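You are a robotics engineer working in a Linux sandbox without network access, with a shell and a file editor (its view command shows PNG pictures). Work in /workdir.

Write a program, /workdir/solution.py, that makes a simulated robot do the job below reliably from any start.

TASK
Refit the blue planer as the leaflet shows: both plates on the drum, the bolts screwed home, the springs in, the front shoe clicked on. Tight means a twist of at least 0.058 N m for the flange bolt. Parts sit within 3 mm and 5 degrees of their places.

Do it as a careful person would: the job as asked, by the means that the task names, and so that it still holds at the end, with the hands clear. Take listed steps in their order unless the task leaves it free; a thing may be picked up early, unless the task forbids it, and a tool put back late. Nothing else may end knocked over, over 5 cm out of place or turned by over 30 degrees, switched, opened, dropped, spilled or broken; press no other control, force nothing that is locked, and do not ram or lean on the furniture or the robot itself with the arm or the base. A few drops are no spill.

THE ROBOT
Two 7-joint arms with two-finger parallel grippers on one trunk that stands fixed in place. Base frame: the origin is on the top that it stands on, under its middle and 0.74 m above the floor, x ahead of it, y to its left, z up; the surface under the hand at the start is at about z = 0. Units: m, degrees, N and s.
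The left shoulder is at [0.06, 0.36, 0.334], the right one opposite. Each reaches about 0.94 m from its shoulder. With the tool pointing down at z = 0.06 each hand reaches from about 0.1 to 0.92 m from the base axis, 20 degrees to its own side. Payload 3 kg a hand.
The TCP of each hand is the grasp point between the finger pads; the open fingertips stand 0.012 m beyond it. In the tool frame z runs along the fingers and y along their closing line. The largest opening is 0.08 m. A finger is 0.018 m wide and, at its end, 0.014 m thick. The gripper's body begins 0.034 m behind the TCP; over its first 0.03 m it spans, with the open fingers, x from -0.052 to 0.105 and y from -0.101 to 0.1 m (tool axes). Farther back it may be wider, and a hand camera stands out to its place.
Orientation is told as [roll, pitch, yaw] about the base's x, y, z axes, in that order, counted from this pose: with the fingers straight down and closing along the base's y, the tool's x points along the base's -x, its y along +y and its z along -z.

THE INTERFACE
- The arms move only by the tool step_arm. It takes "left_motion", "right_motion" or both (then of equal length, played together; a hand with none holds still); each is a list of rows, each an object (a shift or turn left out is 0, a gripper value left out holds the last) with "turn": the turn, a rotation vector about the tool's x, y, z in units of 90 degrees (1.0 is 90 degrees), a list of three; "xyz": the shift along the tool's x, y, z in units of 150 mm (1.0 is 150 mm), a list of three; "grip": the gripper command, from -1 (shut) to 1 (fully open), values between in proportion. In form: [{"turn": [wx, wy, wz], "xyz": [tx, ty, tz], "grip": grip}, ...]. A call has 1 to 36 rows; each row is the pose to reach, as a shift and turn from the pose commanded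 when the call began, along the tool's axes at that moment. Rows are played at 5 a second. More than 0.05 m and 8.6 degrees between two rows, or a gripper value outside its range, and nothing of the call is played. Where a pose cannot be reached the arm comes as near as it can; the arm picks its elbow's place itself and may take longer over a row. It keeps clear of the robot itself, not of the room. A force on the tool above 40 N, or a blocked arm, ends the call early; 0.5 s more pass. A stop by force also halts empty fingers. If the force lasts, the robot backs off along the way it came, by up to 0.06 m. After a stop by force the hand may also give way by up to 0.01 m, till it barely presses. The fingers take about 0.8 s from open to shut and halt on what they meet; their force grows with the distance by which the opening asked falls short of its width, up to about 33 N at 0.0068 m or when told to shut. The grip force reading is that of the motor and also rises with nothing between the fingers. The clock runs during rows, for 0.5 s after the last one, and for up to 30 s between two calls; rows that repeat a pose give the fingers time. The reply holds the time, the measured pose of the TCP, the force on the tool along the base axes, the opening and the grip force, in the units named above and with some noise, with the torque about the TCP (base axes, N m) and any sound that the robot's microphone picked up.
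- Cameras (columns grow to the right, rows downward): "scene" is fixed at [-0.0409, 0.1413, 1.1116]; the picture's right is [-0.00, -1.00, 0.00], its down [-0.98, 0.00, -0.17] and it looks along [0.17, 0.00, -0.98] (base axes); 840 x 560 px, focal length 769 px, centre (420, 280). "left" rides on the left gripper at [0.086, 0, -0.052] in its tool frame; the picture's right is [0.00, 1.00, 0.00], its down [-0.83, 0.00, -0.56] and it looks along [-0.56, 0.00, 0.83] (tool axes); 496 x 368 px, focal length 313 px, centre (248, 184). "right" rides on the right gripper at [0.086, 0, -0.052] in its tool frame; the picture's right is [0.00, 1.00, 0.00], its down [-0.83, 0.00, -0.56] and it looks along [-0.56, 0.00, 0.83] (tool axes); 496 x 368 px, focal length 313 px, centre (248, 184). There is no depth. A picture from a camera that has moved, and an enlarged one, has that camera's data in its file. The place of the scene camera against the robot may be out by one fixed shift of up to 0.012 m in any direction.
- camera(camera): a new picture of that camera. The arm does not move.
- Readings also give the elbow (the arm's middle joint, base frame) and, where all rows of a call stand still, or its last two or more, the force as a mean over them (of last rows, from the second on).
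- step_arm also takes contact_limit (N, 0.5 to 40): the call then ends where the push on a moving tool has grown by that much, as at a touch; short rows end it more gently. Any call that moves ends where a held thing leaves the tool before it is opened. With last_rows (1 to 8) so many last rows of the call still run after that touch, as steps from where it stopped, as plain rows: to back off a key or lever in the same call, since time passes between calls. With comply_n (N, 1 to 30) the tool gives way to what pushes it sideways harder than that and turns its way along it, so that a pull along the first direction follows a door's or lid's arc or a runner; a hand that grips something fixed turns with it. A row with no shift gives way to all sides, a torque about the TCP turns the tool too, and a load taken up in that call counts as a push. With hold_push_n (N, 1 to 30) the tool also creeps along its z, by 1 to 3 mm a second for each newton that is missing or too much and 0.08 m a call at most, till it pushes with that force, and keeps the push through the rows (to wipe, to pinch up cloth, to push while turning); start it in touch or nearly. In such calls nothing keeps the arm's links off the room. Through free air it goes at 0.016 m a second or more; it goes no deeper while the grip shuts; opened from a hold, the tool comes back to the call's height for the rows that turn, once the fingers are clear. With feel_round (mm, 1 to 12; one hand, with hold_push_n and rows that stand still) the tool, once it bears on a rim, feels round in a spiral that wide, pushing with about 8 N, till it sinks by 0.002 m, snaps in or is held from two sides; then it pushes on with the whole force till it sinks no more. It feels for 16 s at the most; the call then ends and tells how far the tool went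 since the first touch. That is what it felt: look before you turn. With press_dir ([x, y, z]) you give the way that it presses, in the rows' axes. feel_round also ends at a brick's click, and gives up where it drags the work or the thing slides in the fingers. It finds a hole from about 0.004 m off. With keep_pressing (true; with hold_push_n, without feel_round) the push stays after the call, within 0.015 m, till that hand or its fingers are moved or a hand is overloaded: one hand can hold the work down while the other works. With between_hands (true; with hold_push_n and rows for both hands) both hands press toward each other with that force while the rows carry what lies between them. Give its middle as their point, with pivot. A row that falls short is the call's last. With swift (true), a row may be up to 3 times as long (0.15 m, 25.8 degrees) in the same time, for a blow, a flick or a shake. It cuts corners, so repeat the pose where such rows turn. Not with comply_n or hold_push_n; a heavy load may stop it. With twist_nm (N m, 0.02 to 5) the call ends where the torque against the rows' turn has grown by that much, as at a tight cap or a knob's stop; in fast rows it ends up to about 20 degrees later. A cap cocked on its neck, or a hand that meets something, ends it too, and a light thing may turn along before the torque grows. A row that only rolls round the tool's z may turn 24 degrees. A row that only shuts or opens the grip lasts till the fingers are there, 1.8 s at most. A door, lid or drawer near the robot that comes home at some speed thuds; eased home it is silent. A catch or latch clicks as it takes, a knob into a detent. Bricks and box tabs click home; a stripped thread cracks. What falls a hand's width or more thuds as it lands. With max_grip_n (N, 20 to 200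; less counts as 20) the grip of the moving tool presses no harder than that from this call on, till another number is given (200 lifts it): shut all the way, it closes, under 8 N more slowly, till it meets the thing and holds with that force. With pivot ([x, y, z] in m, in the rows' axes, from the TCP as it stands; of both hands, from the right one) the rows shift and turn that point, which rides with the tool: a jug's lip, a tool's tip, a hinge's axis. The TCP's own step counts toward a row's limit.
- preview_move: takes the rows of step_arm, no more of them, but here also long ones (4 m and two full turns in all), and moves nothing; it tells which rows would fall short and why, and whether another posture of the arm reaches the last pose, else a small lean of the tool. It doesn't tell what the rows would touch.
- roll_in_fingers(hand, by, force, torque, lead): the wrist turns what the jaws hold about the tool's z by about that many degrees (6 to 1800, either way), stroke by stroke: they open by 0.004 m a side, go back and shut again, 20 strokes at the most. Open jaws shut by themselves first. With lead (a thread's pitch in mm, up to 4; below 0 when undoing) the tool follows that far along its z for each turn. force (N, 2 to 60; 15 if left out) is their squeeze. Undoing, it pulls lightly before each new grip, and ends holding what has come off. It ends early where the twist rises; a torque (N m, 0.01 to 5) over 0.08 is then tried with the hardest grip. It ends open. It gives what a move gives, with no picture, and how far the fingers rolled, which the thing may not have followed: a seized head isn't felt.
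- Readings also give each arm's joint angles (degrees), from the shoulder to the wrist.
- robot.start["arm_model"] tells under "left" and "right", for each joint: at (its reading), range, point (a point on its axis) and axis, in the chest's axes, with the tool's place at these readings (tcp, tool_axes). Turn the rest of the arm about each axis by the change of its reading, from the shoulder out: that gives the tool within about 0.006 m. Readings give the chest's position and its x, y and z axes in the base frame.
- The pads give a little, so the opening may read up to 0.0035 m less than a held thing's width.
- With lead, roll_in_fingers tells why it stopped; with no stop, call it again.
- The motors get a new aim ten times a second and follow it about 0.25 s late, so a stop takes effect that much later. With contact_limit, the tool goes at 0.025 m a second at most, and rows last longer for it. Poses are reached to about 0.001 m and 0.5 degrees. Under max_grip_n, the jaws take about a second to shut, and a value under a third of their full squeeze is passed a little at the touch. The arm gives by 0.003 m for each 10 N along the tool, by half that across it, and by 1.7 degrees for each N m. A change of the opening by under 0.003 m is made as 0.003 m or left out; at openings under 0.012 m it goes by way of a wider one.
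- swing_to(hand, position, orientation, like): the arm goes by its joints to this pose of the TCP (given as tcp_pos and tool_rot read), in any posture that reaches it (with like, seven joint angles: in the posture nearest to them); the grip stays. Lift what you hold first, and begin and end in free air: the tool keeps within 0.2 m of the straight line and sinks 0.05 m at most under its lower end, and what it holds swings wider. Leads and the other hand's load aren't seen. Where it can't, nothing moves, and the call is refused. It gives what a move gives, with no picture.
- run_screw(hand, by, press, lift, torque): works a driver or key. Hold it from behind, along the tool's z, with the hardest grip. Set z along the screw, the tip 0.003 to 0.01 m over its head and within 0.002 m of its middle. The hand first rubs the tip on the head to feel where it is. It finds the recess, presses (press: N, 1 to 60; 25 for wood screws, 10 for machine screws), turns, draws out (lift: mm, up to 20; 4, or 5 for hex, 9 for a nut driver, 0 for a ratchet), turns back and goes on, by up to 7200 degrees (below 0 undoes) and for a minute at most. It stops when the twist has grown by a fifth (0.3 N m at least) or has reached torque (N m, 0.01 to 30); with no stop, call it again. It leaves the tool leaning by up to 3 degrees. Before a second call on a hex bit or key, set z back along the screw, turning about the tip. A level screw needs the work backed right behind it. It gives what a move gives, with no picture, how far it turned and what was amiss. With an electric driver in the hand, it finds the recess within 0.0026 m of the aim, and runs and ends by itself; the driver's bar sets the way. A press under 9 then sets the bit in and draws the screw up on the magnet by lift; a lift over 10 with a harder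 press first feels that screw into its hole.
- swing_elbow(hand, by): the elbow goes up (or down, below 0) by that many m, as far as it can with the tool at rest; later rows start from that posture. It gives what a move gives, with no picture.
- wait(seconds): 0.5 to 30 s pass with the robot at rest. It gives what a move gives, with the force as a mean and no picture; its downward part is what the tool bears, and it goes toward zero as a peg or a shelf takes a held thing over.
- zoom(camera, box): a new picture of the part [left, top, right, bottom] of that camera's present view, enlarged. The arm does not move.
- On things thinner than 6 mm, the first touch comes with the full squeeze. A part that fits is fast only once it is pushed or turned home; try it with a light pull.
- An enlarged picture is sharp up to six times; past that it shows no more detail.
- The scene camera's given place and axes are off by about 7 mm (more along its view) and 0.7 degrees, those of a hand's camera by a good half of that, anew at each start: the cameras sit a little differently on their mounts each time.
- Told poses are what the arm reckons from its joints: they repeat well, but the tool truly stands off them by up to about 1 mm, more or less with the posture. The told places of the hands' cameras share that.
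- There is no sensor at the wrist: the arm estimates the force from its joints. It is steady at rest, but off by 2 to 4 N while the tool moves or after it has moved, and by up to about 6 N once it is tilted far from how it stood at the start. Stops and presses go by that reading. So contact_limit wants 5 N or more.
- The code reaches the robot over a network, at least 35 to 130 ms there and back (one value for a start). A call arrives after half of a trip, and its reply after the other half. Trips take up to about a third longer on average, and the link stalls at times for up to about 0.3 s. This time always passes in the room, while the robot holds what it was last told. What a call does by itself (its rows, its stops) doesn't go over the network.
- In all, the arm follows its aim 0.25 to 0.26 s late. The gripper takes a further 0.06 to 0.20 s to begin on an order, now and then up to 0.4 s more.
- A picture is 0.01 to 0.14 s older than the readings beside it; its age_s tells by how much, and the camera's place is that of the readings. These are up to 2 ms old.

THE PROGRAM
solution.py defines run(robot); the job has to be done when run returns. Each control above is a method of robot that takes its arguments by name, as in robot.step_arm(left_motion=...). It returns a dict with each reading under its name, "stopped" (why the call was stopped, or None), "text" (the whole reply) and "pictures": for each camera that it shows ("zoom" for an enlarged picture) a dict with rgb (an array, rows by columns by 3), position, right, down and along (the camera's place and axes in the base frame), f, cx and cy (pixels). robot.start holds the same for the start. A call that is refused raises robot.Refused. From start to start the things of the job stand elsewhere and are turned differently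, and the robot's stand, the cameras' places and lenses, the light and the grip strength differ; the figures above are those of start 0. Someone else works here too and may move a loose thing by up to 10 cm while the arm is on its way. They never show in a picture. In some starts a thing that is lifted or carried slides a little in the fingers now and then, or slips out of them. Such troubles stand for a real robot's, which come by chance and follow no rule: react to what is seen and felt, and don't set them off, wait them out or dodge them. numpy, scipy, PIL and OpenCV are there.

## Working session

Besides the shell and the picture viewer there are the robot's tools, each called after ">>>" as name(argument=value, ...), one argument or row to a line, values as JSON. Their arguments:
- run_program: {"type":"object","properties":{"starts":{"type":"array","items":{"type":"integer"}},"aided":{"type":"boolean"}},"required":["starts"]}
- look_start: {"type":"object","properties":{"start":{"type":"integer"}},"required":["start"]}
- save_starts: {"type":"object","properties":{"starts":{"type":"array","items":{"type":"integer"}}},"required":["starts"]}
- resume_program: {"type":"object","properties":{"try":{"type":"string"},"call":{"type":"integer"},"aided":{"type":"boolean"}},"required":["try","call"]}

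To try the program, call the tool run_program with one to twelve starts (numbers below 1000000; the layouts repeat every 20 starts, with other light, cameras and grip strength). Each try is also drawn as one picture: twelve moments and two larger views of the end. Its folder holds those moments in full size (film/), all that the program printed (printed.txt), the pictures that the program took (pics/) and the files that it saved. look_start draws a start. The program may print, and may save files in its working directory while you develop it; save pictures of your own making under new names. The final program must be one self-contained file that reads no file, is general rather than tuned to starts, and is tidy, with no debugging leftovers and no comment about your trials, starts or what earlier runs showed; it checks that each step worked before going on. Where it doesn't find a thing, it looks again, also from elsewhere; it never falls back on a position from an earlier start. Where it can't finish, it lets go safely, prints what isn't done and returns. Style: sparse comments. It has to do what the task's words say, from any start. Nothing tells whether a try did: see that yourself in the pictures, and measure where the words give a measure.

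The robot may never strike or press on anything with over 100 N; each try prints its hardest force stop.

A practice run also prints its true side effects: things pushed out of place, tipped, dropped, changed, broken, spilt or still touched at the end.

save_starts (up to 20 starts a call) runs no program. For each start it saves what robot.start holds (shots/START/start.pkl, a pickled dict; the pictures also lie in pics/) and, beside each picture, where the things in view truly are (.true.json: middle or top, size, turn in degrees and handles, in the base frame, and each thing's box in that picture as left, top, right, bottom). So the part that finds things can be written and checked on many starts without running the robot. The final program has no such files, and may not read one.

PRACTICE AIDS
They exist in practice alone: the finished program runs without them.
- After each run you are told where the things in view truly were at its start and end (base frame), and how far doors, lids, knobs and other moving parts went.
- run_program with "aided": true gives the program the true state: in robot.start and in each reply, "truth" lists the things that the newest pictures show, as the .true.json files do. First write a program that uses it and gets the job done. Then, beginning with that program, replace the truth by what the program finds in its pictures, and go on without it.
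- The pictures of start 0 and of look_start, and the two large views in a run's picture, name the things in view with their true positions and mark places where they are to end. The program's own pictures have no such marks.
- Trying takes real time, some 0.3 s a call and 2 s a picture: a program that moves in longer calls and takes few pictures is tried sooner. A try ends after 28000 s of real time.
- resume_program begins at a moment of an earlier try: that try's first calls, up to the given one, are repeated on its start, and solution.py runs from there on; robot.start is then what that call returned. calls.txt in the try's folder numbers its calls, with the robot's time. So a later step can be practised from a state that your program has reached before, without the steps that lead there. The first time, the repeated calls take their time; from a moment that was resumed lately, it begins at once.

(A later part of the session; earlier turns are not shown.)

View /workdir/view/m0.png

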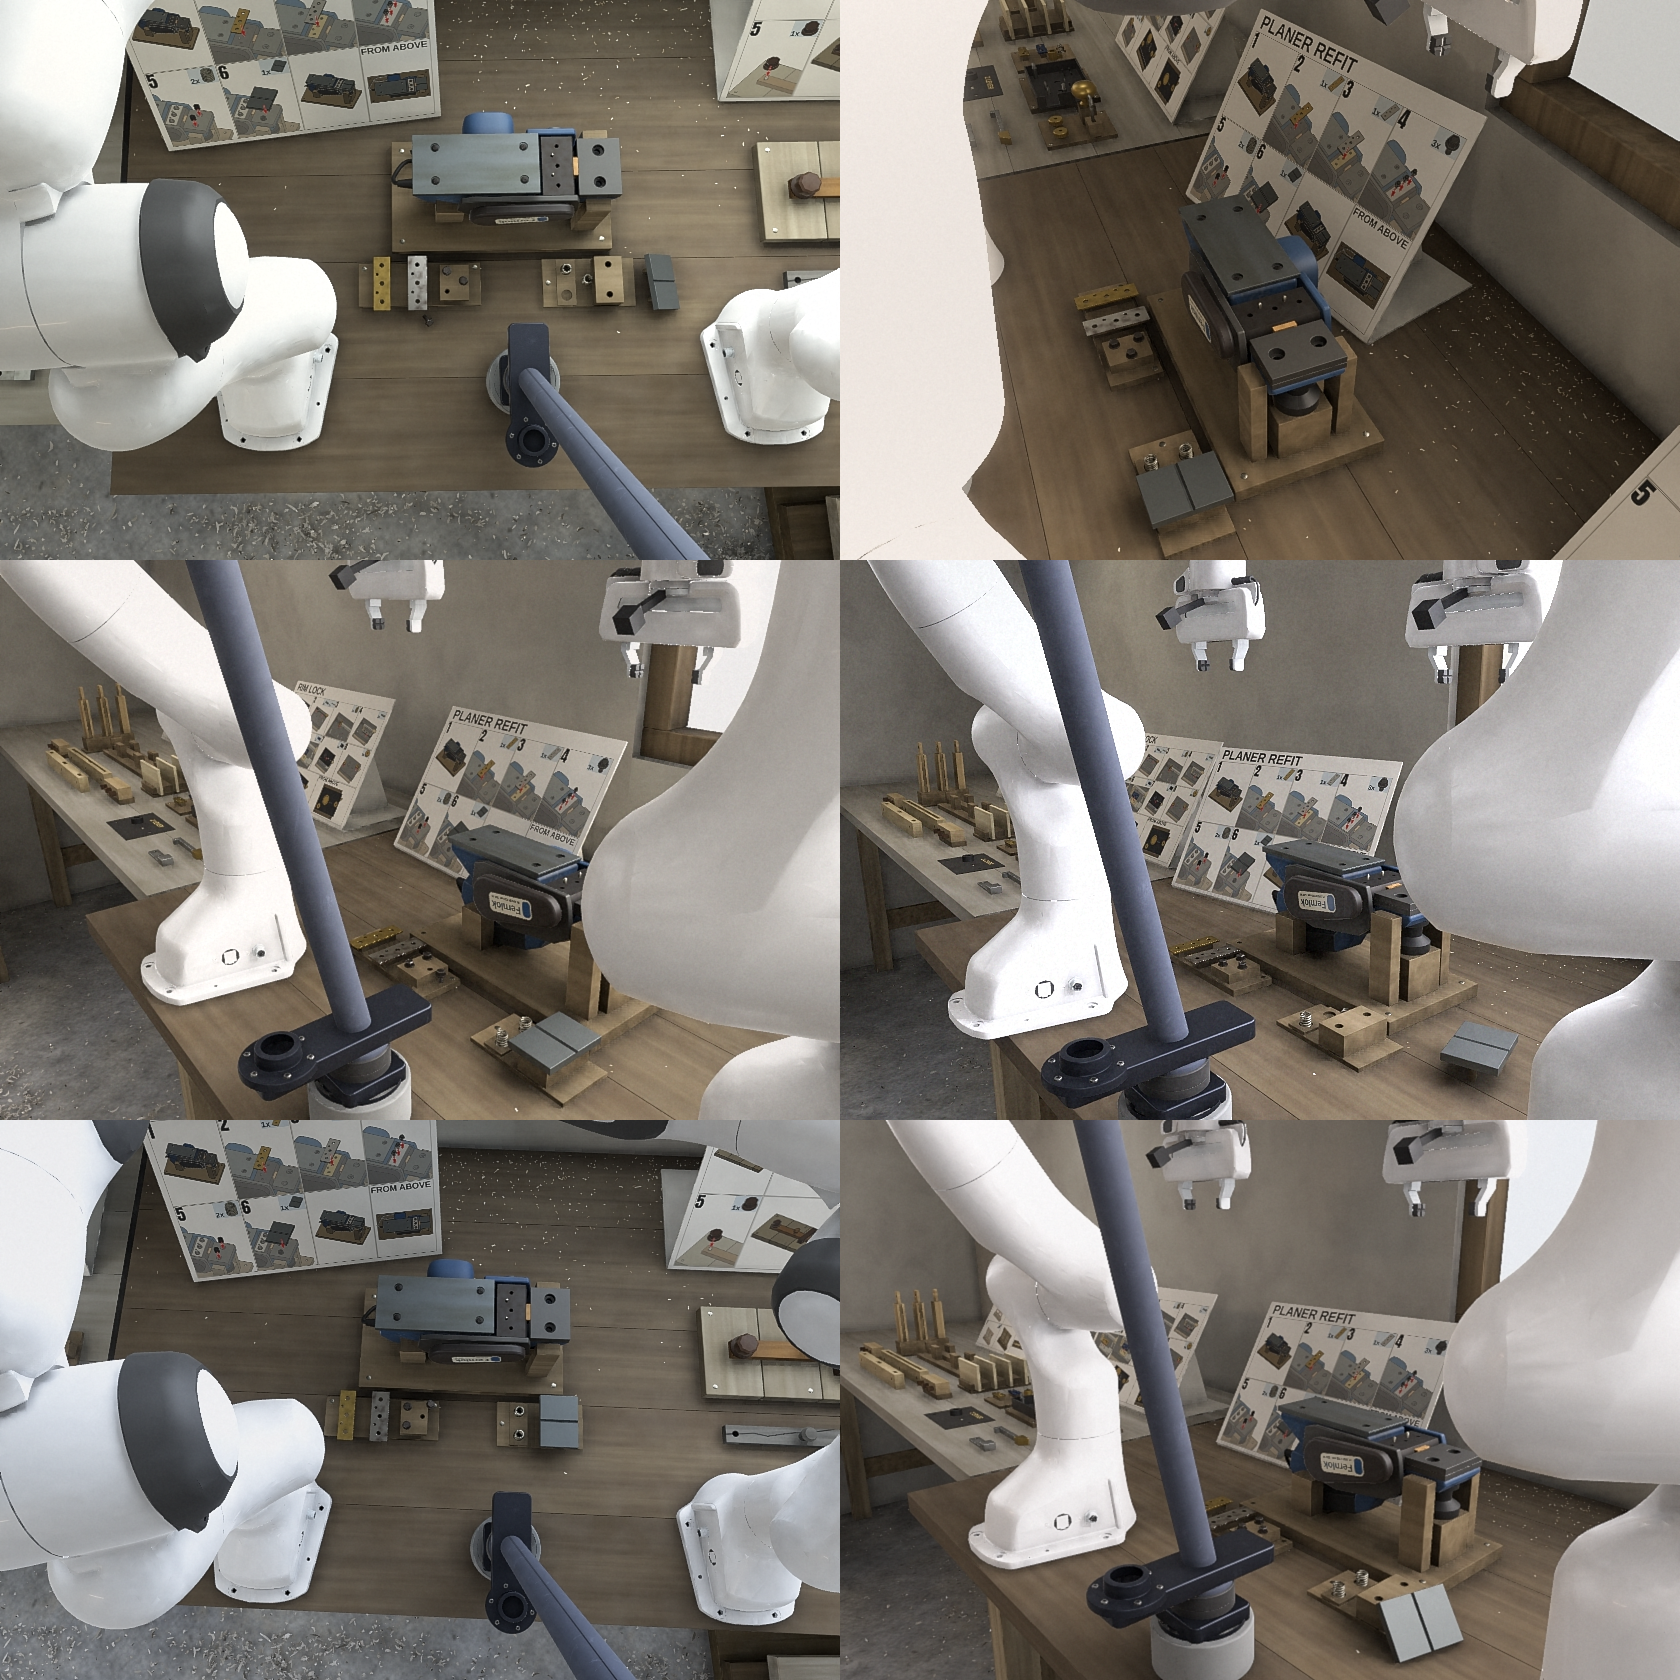

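View /workdir/view/m1.png

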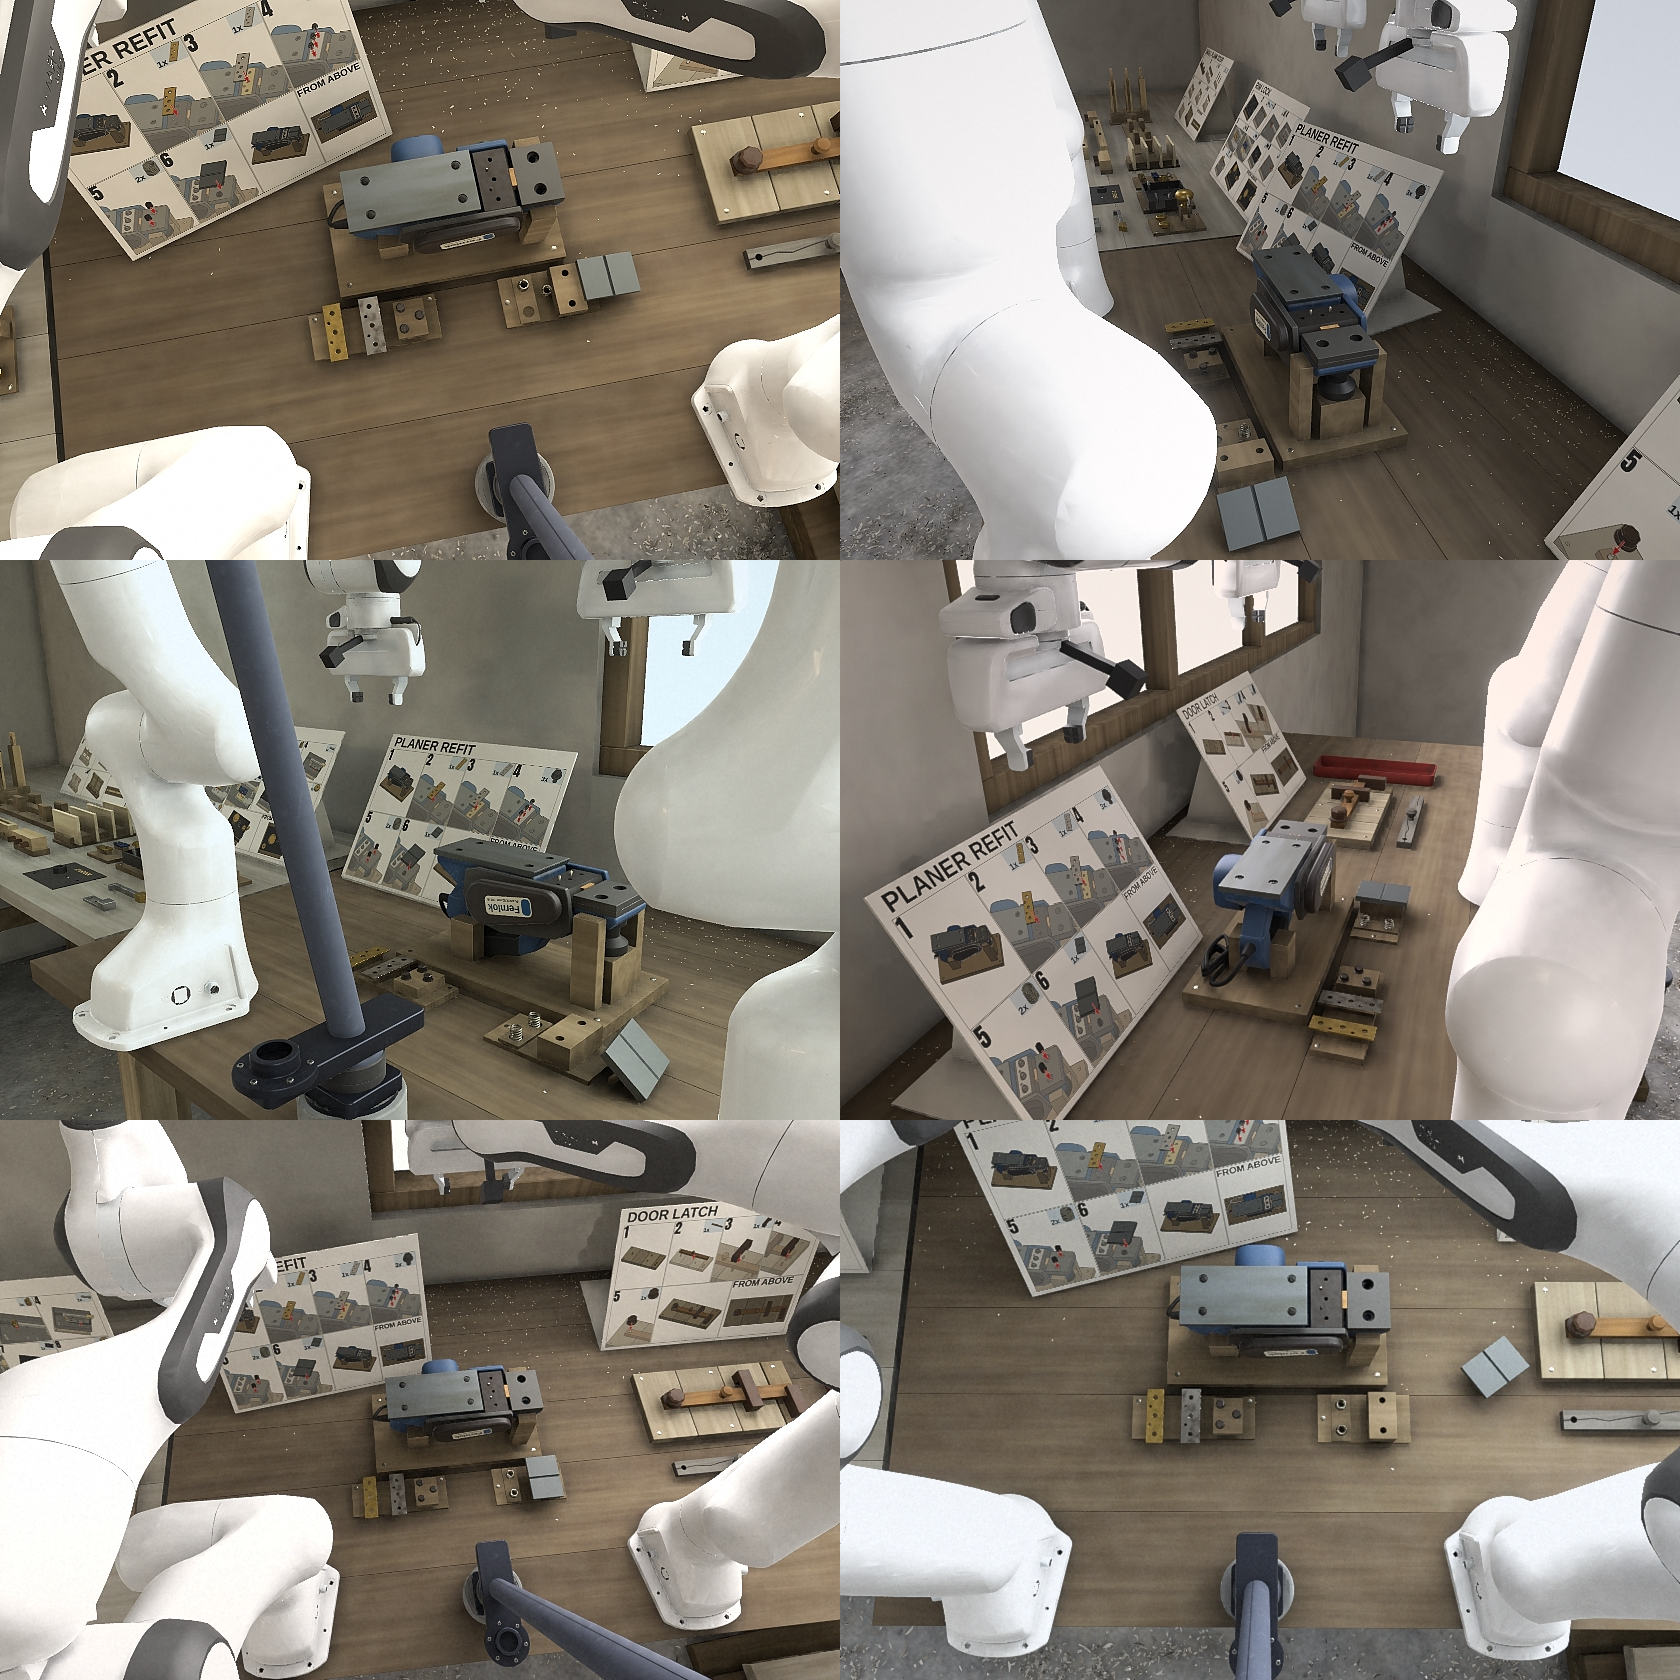

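View /workdir/view/m2.png

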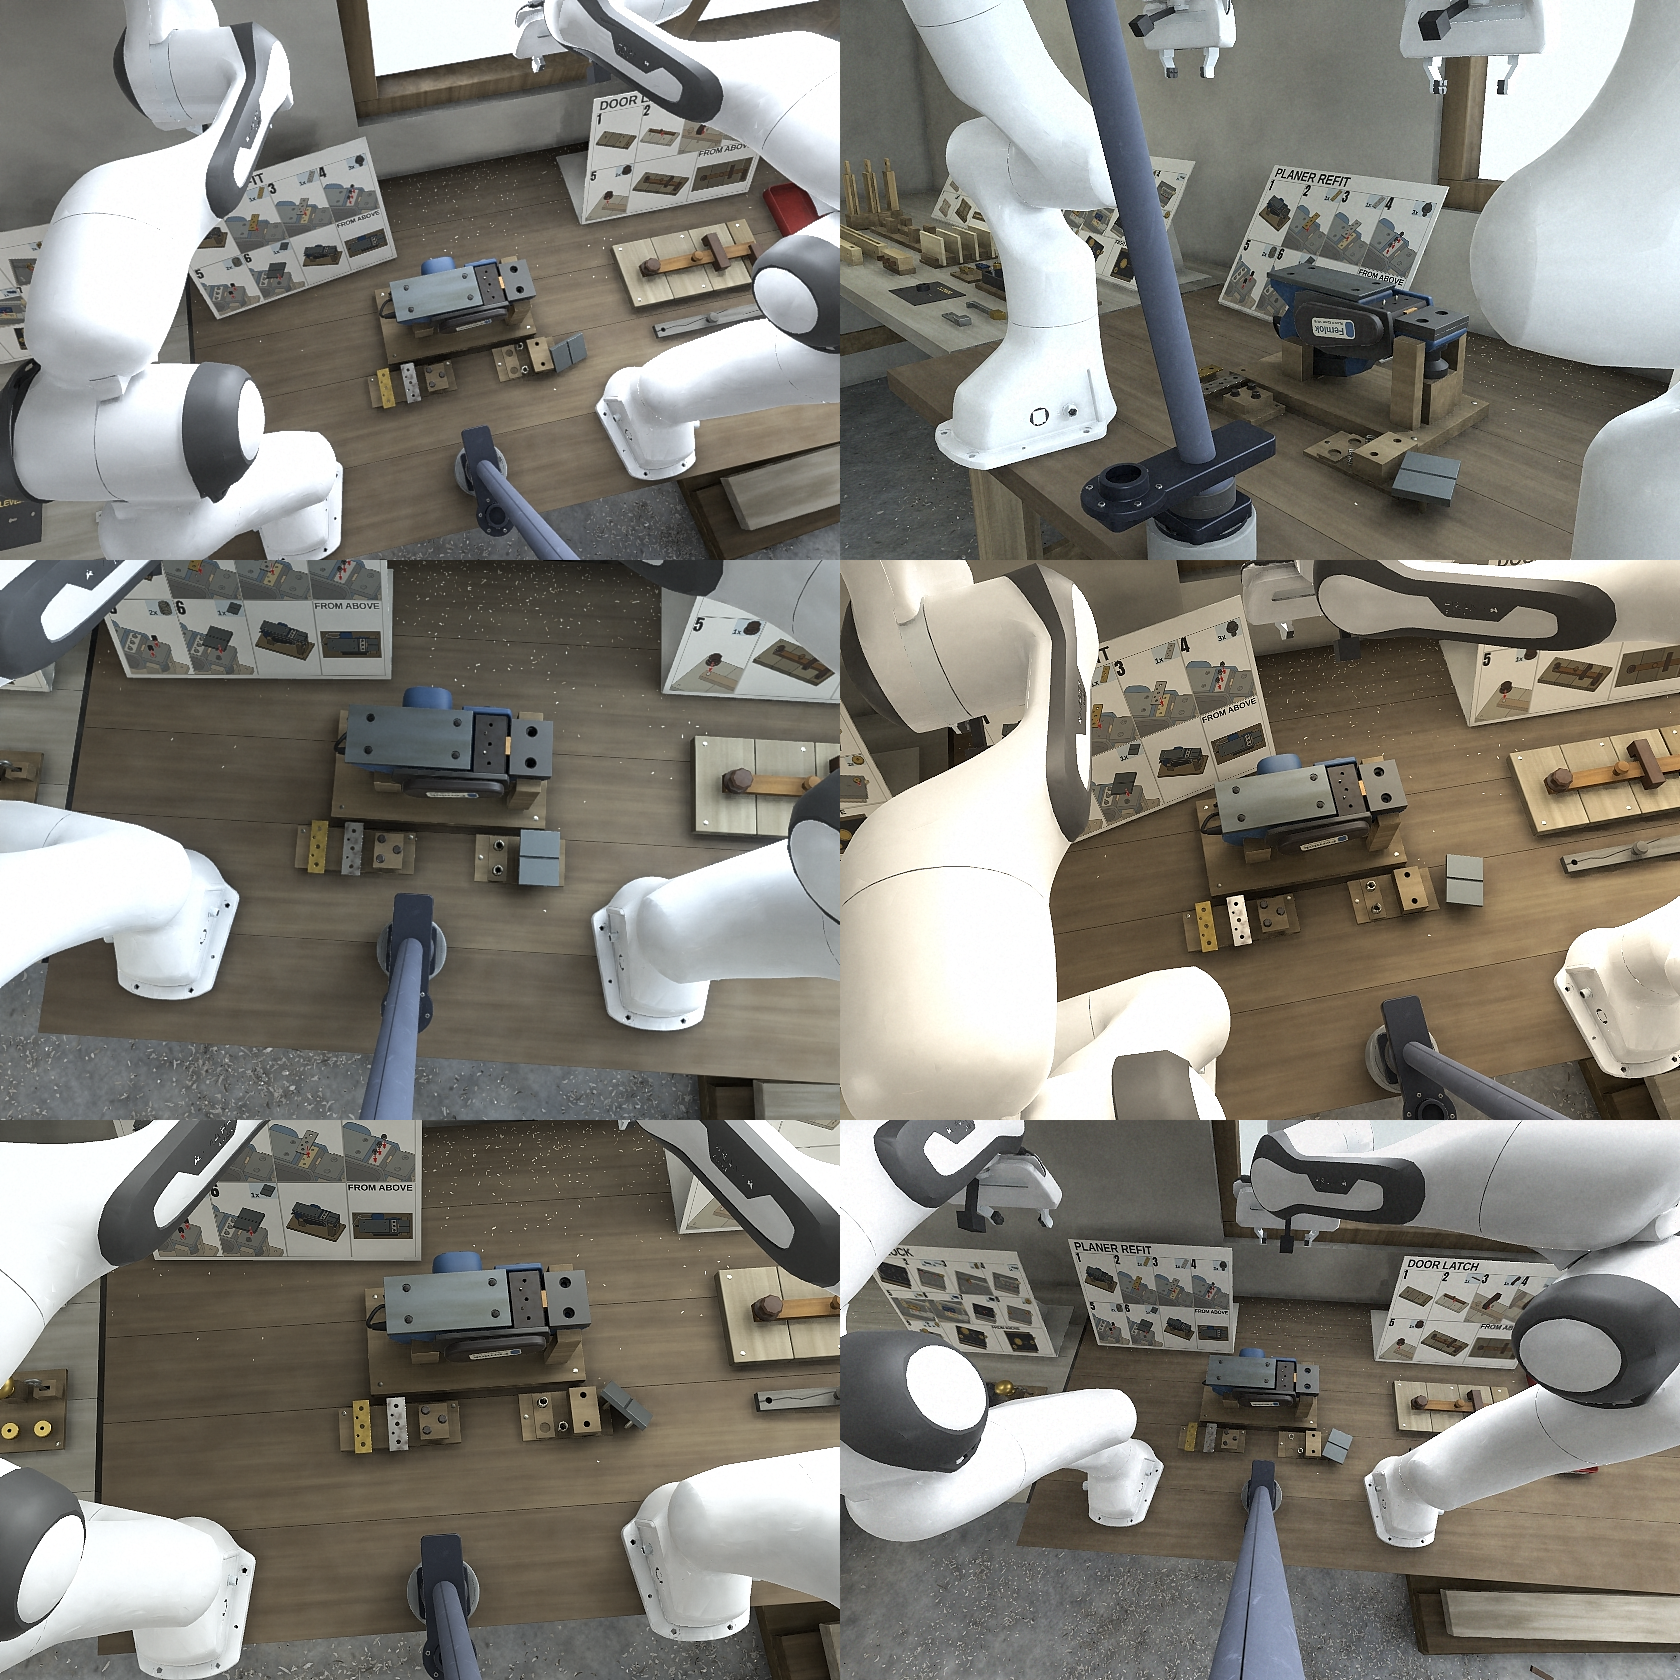

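```bash
cd /workdir; mkdir -p dev; cat > dev/base0.py <<'EOF'
import math, pickle, time
import numpy as np
import cv2
from scipy.spatial.transform import Rotation as Rot

R0 = np.diag([-1.0, 1.0, -1.0])
def rpy_to_R(rpy): return Rot.from_euler('xyz', rpy, degrees=True).as_matrix() @ R0
def R_to_rpy(R): return Rot.from_matrix(R @ R0).as_euler('xyz', degrees=True)
def down(yaw, pitch=0.0, roll=0.0):
    return Rot.from_euler('z', yaw, degrees=True).as_matrix() @ rpy_to_R([roll, pitch, 0])

class Arm:
    def __init__(s, robot, side):
        s.robot, s.side = robot, side
        s.take(robot.start)
        s.cp, s.cR = s.p.copy(), s.R.copy()
    def take(s, r):
        s.r = r
        s.p = np.array(r[s.side + '_tcp_pos'], float)
        s.R = rpy_to_R(r[s.side + '_tool_rot'])
        s.F = np.array(r[s.side + '_ft_force'], float)
        s.opening = r[s.side + '_opening']
        s.q = np.array(r[s.side + '_joint angles'], float)
        return r
    def rows(s, p, R, step=0.04, astep=8.0, grip=None):
        d = s.cR.T @ (np.array(p) - s.cp)
        w = Rot.from_matrix(s.cR.T @ R).as_rotvec(degrees=True)
        n = max(1, math.ceil(np.linalg.norm(d) / step), math.ceil(np.linalg.norm(w) / astep))
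        out = []
        for i in range(1, n + 1):
            row = {'xyz': list(d * i / n / 0.15), 'turn': list(w * i / n / 90)}
            if grip is not None: row['grip'] = grip
            out.append(row)
        return out
    def move(s, p, R=None, step=0.04, astep=8.0, grip=None, hold=0, **kw):
        R = s.cR if R is None else R
        rows = s.rows(p, R, step, astep, grip)
        assert len(rows) + hold <= 36
        rows += [rows[-1]] * hold
        r = s.take(s.robot.step_arm(**{s.side + '_motion': rows}, **kw))
        if r['stopped']:
            s.cp, s.cR = s.p.copy(), s.R.copy()
        else:
            s.cp, s.cR = np.array(p, float), R
        return r
    def swing(s, p, R, like=None):
        kw = {} if like is None else {'like': list(like)}
        r = s.take(s.robot.swing_to(hand=s.side, position=[float(v) for v in p], orientation=[float(v) for v in R_to_rpy(R)], **kw))
        s.cp, s.cR = np.array(p, float), R
        return r
EOF
cat > dev/e1.py <<'EOF'
def run(robot):
    print(robot.start.get('truth'))
    L, Rr = Arm(robot, 'left'), Arm(robot, 'right')
    log = []
    def z(cam, box):
        r = robot.zoom(camera=cam, box=box); print(r['text']); log.append(r['pictures'])
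    for box in ([20,290,200,440],[140,230,320,380],[230,190,390,340],[110,400,290,560],[190,330,370,480]):
        z('scene', box)
    o = np.array([0.244,0.1,0])
    r = Rr.move([0.33,-0.1,0.30], down(0,30)); print(r['text'], list(r['pictures']))
    r = robot.camera(camera='right'); print(r['text'], r.get('truth'))
    r = Rr.move([0.36,-0.15,0.24], down(0,30)); print(r['text'])
    r = robot.camera(camera='right')
    z('right',[124,92,372,276])
    pickle.dump(log, open('log.pkl','wb'))
EOF
cat dev/base0.py dev/e1.py > solution.py
```

```text
(no output)
```

>>> run_program(
  starts=[9],
  aided=true,
)

```text
start 9: the program ran to its end; ended at 4 s after 10 calls; force stops 0; side effects: none; picture: runs/002_start9/film.png
truly, at the start (base frame, m): setting plate middle [0.244, 0.1, 0.021], turned -90.0 degrees; drum clamp plate middle [0.244, 0.048, 0.022], turned -90.0 degrees; shoe spring middle [0.225, -0.17, 0.014], turned -83.0 degrees; shoe spring middle [0.263, -0.171, 0.014], turned -90.0 degrees; flange bolt middle [0.231, 0.005, 0.022], turned -90.0 degrees; flange bolt middle [0.261, 0.005, 0.022], turned -90.0 degrees; flange bolt middle [0.246, -0.019, 0.022], turned -90.0 degrees; front shoe middle [0.244, -0.229, 0.025], turned -90.0 degrees; planer leaflet middle [0.594, 0.138, 0.133], turned -91.0 degrees
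truly, at the end (base frame, m): setting plate middle [0.244, 0.1, 0.021], turned -90.0 degrees; drum clamp plate middle [0.244, 0.048, 0.022], turned -90.0 degrees; shoe spring middle [0.225, -0.17, 0.014], turned -83.0 degrees; shoe spring middle [0.263, -0.171, 0.014], turned -90.0 degrees; flange bolt middle [0.231, 0.005, 0.022], turned -90.0 degrees; flange bolt middle [0.261, 0.005, 0.022], turned -90.0 degrees; flange bolt middle [0.246, -0.019, 0.022], turned -90.0 degrees; front shoe middle [0.244, -0.229, 0.025], turned -90.0 degrees; planer leaflet middle [0.594, 0.138, 0.133], turned -91.0 degrees; pivot nut middle [0.377, -0.52, 0.049], turned -90.0 degrees
.2997]
right_tool_rot: [-0.1, 30.0, -0.1]
right_ft_force: [1.2, 0.4, 1.5]
right_torque: [0.06, -0.25, 0.13]
right_opening: 0.08
right_grip_force: 0.0
right_joint angles: [15.6, -13.4, 18.8, 136.0, 20.1, 83.5, 25.9]
right_elbow: [0.0551, -0.334, 0.6601]
right joints allow a turn about the tool's z of: [90.0, -240.0]
chest position: [0.0, 0.0, 0.334]
chest axes: [[1.0, 0.0, 0.0], [0.0, 1.0, 0.0], [0.0, 0.0, 1.0]] []
taken [{'name': 'setting plate', 'centre': [0.244, 0.1, 0.021], 'size': [0.024, 0.079, 0.002], 'yaw': -90.0, 'tilt': 0, 'foot_top_z': [0.02, 0.023]}, {'name': 'drum clamp plate', 'centre': [0.244, 0.048, 0.022], 'size': [0.027, 0.079, 0.004], 'yaw': -90.0, 'tilt': 0, 'foot_top_z': [0.02, 0.024]}, {'name': 'shoe spring', 'centre': [0.225, -0.17, 0.014], 'size': [0.014, 0.014, 0.017], 'yaw': -83.0, 'tilt': 0, 'foot_top_z': [0.006, 0.023]}, {'name': 'shoe spring', 'centre': [0.263, -0.171, 0.014], 'size': [0.014, 0.014, 0.017], 'yaw': -90.0, 'tilt': 0, 'foot_top_z': [0.006, 0.023]}, {'name': 'flange bolt', 'centre': [0.231, 0.005, 0.022], 'size': [0.014, 0.014, 0.018], 'yaw': -90.0, 'tilt': 0, 'foot_top_z':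 [0.013, 0.031]}, {'name': 'flange bolt', 'centre': [0.261, 0.005, 0.022], 'size': [0.014, 0.014, 0.018], 'yaw': -90.0, 'tilt': 0, 'foot_top_z': [0.013, 0.031]}, {'name': 'flange bolt', 'centre': [0.246, -0.019, 0.022], 'size': [0.014, 0.014, 0.018], 'yaw': -90.0, 'tilt': 0, 'foot_top_z': [0.013, 0.031]}, {'name': 'front shoe', 'centre': [0.244, -0.229, 0.025], 'size': [0.058, 0.081, 0.033], 'yaw': -90.0, 'tilt': 0, 'foot_top_z': [0.008, 0.041]}, {'name': 'planer leaflet', 'centre': [0.594, 0.138, 0.133], 'size': [0.42, 0.193, 0.265], 'yaw': -91.0, 'tilt': 0, 'foot_top_z': [0.0, 0.265]}]
clock: 4.1
left_tcp_pos: [0.53, 0.2043, 0.3827]
left_tool_rot: [0.0, 0.0, 0.0]
left_ft_force: [0.1, -0.4, -0.1]
left_torque: [0.02, 0.02, -0.01]
left_opening: 0.08
left_grip_force: 0.2
left_joint angles: [12.2, -11.0, 5.7, 123.3, 1.2, 67.7, 17.4]
left_elbow: [0.0779, 0.348, 0.6599]
right_tcp_pos: [0.3606, -0.1503, 0.24]
right_tool_rot: [0.1, 30.1, 0.0]
right_ft_force: [2.0, 1.7, -0.4]
right_torque: [-0.04, 0.11, 0.18]
right_opening: 0.08
right_grip_force: 0.1
right_joint angles: [12.2, -8.2, 15.7, 140.1, 16.0, 75.6, 19.3]
right_elbow: [0.088, -0.331, 0.6581]
right joints allow a turn about the tool's z of: [100.0, -230.0]
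chest position: [0.0, 0.0, 0.334]
chest axes: [[1.0, 0.0, 0.0], [0.0, 1.0, 0.0], [0.0, 0.0, 1.0]]
2.00 times; it has an f, cx and cy of its own
```

```bash
cd /workdir; ls -R runs/002_start9 | head -60; cat runs/002_start9/calls.txt; cat runs/002_start9/pics/001*.json
```

```text
runs/002_start9:
calls.txt
film
film.png
log.pkl
pics
printed.txt
solution.py

runs/002_start9/film:
00_0s.png
01_0s.png
02_0s.png
03_0s.png
04_0s.png
05_0s.png
06_4s.png
07_4s.png
08_4s.png
09_4s.png
10_4s.png
11_4s.png

runs/002_start9/pics:
000_left.json
000_left.png
000_right.json
000_right.png
000_scene.json
000_scene.png
001_zoom.json
001_zoom.png
002_zoom.json
002_zoom.png
003_zoom.json
003_zoom.png
004_zoom.json
004_zoom.png
005_zoom.json
005_zoom.png
007_right.json
007_right.png
009_right.json
009_right.png
010_zoom.json
010_zoom.png
1 0.1 s zoom
2 0.2 s zoom
3 0.3 s zoom
4 0.5 s zoom
5 0.6 s zoom
6 2.8 s step_arm
7 2.9 s camera
8 4.1 s step_arm
9 4.2 s camera
10 4.3 s zoom
{"position": [0.1235, 0.783, 0.5667], "right": [-0.9542, -0.299, 0.0], "down": [-0.1211, 0.3864, -0.9144], "along": [0.2734, -0.8725, -0.4049], "f": 2611.6, "cx": 1568.0, "cy": -37.3, "age_s": 0.091}
```

View /workdir/runs/002_start9/film.png

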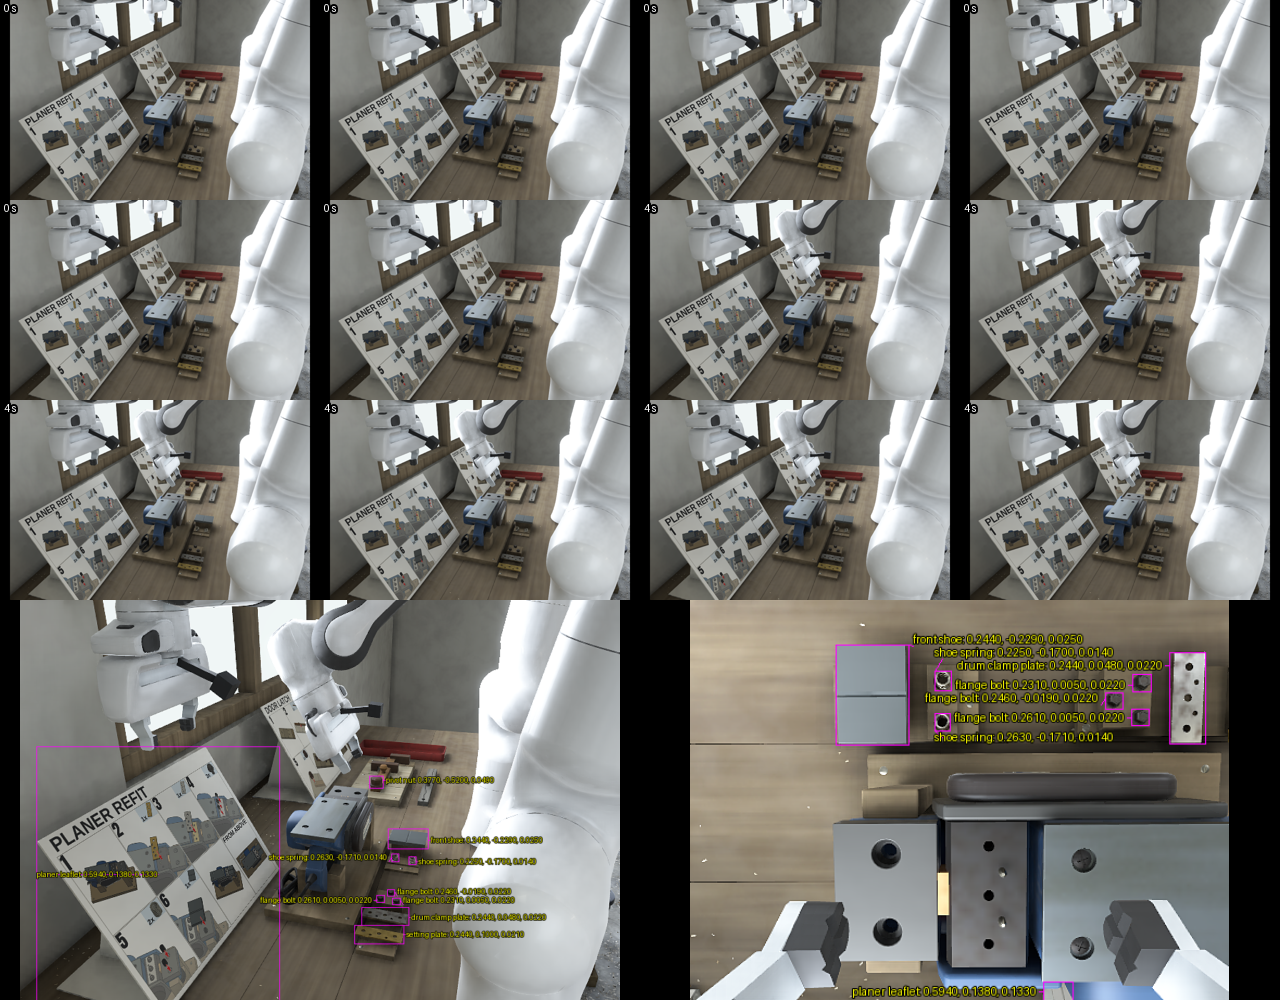

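```bash
cd /workdir; python3 -c "
from PIL import Image
ims=[Image.open(f'runs/002_start9/pics/00{i}_zoom.png') for i in range(1,6)]
print([i.size for i in ims])
im=Image.new('RGB',(672*3,560*2))
for j,i in enumerate(ims): im.paste(i,((j%3)*672,(j//3)*560))
im.save('view/a.png')
"

```

```text
[(840, 560), (840, 560), (840, 560), (840, 560), (840, 560)]
```

View /workdir/view/a.png

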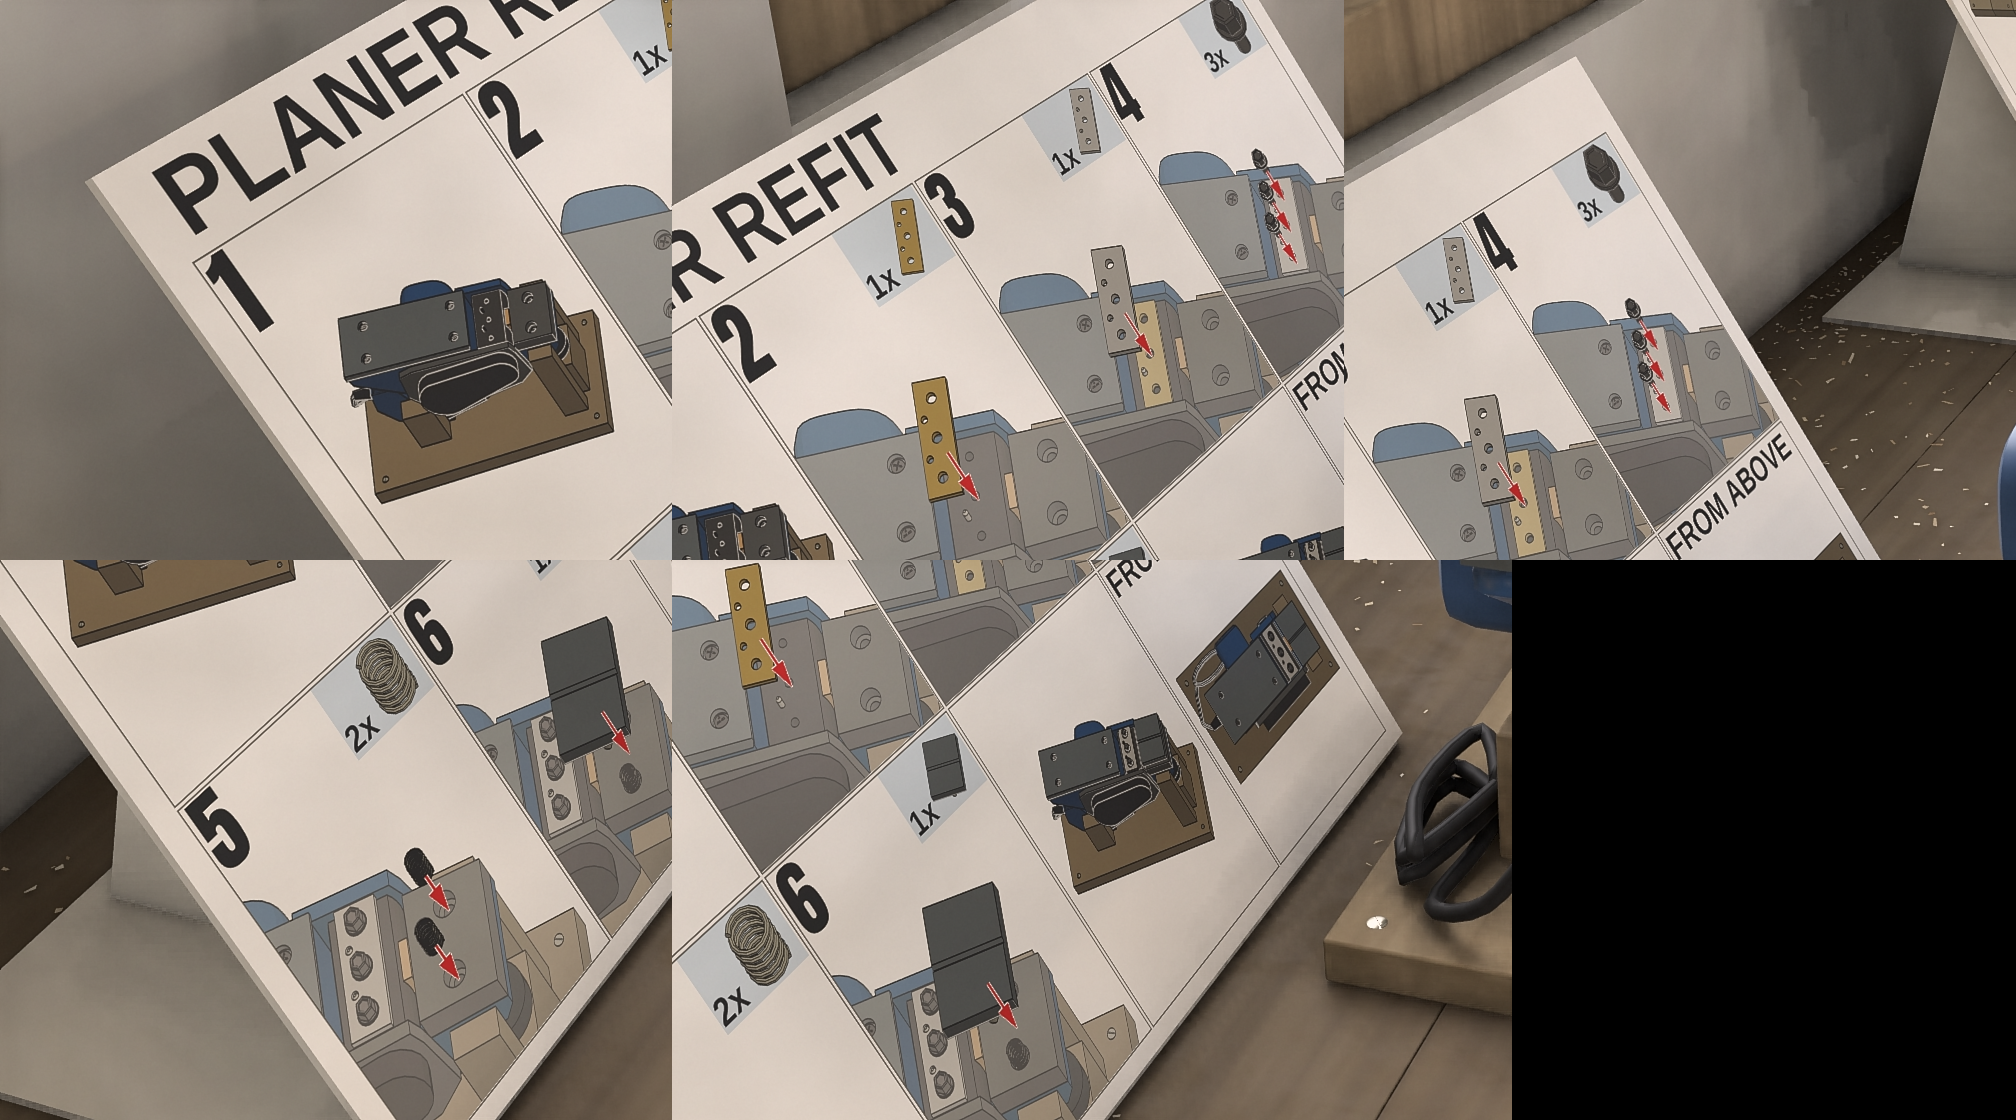

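```bash
cd /workdir; cat > dev/e2.py <<'EOF'
CAMP = np.array([0.086,0,-0.052])
CAM_ALONG = np.array([-0.563,0,0.8266])
def view_pose(target, dist, yaw, pitch):
    R = down(yaw, pitch)
    c = np.array(target) - R @ CAM_ALONG * dist
    return c - R @ CAMP, R
def run(robot):
    L, Rr = Arm(robot, 'left'), Arm(robot, 'right')
    def shot(a, target, dist, yaw, pitch, zooms=(1,)):
        p, R = view_pose(target, dist, yaw, pitch)
        r = a.move(p, R, hold=2); print(np.round(p,4), r['stopped'], a.p, r[a.side+'_tool_rot'], a.q)
        for k in zooms:
            if k == 1: robot.camera(camera=a.side)
            else: robot.zoom(camera=a.side, box=[248-248/k,184-184/k,248+248/k,184+184/k])
    Rr.move([0.36,-0.15,0.30], down(0,30))
    shot(Rr,[0.385,-0.13,0.13],0.16,0,34,(1,2.5))
    shot(Rr,[0.385,-0.19,0.13],0.16,0,34,(2.5,))
    shot(Rr,[0.385,-0.13,0.13],0.2,0,0,(1,3))
    shot(Rr,[0.385,-0.19,0.13],0.2,0,0,(3,))
    shot(Rr,[0.385,-0.16,0.13],0.26,90,-10,(1,3))
    shot(Rr,[0.244,-0.2,0.02],0.3,90,-10,(1,3))
    shot(Rr,[0.244,-0.2,0.02],0.3,90,30,(1,3))
    shot(Rr,[0.244,0.0,0.02],0.3,90,30,(1,4))
    shot(Rr,[0.244,0.07,0.02],0.3,90,30,(3,))
    shot(Rr,[0.244,0.07,0.02],0.33,90,-10,(3,))
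    shot(Rr,[0.244,0.0,0.02],0.33,90,-10,(5,))
EOF
cat dev/base0.py dev/e2.py > solution.py
```

```text
(no output)
```

>>> run_program(
  starts=[9],
)

```text
start 9: the program ran to its end; ended at 24 s after 29 calls; force stops 0; side effects: none; picture: runs/003_start9/film.png
truly, at the start (base frame, m): setting plate middle [0.244, 0.1, 0.021], turned -90.0 degrees; drum clamp plate middle [0.244, 0.048, 0.022], turned -90.0 degrees; shoe spring middle [0.225, -0.17, 0.014], turned -83.0 degrees; shoe spring middle [0.263, -0.171, 0.014], turned -90.0 degrees; flange bolt middle [0.231, 0.005, 0.022], turned -90.0 degrees; flange bolt middle [0.261, 0.005, 0.022], turned -90.0 degrees; flange bolt middle [0.246, -0.019, 0.022], turned -90.0 degrees; front shoe middle [0.244, -0.229, 0.025], turned -90.0 degrees; planer leaflet middle [0.594, 0.138, 0.133], turned -91.0 degrees
truly, at the end (base frame, m): setting plate middle [0.244, 0.1, 0.021], turned -90.0 degrees; drum clamp plate middle [0.244, 0.048, 0.022], turned -90.0 degrees; shoe spring middle [0.225, -0.17, 0.014], turned -83.0 degrees; shoe spring middle [0.263, -0.171, 0.014], turned -90.0 degrees; flange bolt middle [0.231, 0.005, 0.022], turned -90.0 degrees; flange bolt middle [0.261, 0.005, 0.022], turned -90.0 degrees; flange bolt middle [0.246, -0.019, 0.022], turned -90.0 degrees; front shoe middle [0.244, -0.229, 0.025], turned -90.0 degrees; planer leaflet middle [0.594, 0.138, 0.133], turned -91.0 degrees
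[ 0.4265 -0.13    0.1988] None [ 0.427  -0.1301  0.1987] [-0.2, 34.0, -0.2] [ 11.8   9.5  14.5 126.3  12.6  75.8  20.4]
[ 0.4265 -0.19    0.1988] None [ 0.4262 -0.1899  0.1986] [0.1, 33.9, 0.0] [  8.5   5.7  11.5 131.   10.4  75.8  14.8]
[ 0.3584 -0.13    0.2433] None [ 0.3587 -0.1305  0.2433] [-0.1, 0.0, 0.0] [ 16.6 -24.1  21.9 156.2  11.9  47.   28.6]
[ 0.3584 -0.19    0.2433] None [ 0.3583 -0.19    0.2433] [-0.1, 0.0, -0.1] [ 14.6 -30.3  16.4 161.7  10.9  48.1  21.5]
[ 0.385  -0.2478  0.28  ] None [ 0.385  -0.2481  0.28  ] [0.2, -10.0, 90.0] [ 30.1 -36.  -15.6 161.    0.6  51.3 -73.2]
[ 0.244  -0.3157  0.1986] None [ 0.3012 -0.2889  0.2311] [-0.1, -10.0, 90.0] [ 62.2 -89.6 -64.6 173.7 -59.3  83.9 -33.8]
[ 0.244  -0.1738  0.2312] None [ 0.3    -0.1468  0.2637] [0.1, 30.0, 90.0] [110.2 -34.9 -54.7 146.8 -38.2  89.2  -9.5]
[0.244  0.0262 0.2312] None [0.3006 0.0535 0.2637] [0.0, 30.0, 90.0] [124.6  18.2 -64.  116.2   1.   81.8 -32.3]
[0.244  0.0962 0.2312] None [0.3009 0.1235 0.2635] [0.0, 30.0, 90.0] [115.8  31.4 -57.1 100.6  10.1  88.  -35.9]
[ 0.244  -0.0666  0.2201] None [ 0.3006 -0.0398  0.2523] [-0.1, -10.1, 90.2] [105.3 -38.4 -57.4 155.4 -37.4  45.1 -11.7]
[ 0.244  -0.1366  0.2201] None [ 0.3004 -0.1102  0.2522] [-0.1, -10.1, 90.1] [ 91.7 -50.5 -53.7 163.  -42.1  51.8 -15.6]
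```

>>> look_start(
  start=11,
)

```text
clock: 0.0
left_tcp_pos: [0.6077, 0.2612, 0.351]
left_tool_rot: [0.0, 0.0, 0.0]
left_ft_force: [0.0, 0.0, 0.0]
left_torque: [0.0, 0.0, 0.0]
left_opening: 0.08
left_grip_force: 0.0
left_joint angles: [4.7, 0.7, 5.6, 114.8, -0.1, 64.5, 10.3]
left_elbow: [0.1452, 0.3449, 0.6491]
right_tcp_pos: [0.5162, -0.1317, 0.4068]
right_tool_rot: [0.0, 0.0, 0.0]
right_ft_force: [0.0, 0.0, 0.0]
right_torque: [0.0, 0.0, 0.0]
right_opening: 0.08
right_grip_force: 0.0
right_joint angles: [21.4, -9.1, 4.9, 117.8, 0.8, 71.2, 26.0]
right_elbow: [0.0868, -0.3421, 0.6591]
chest position: [-0.0001, -0.0001, 0.334]
chest axes: [[1.0, 0.0, 0.0], [0.0, 1.0, 0.0], [0.0, 0.0, 1.0]]
pictures: runs/004_start11/pics/000_scene.png, runs/004_start11/pics/000_right.png, runs/004_start11/pics/000_left.png
```

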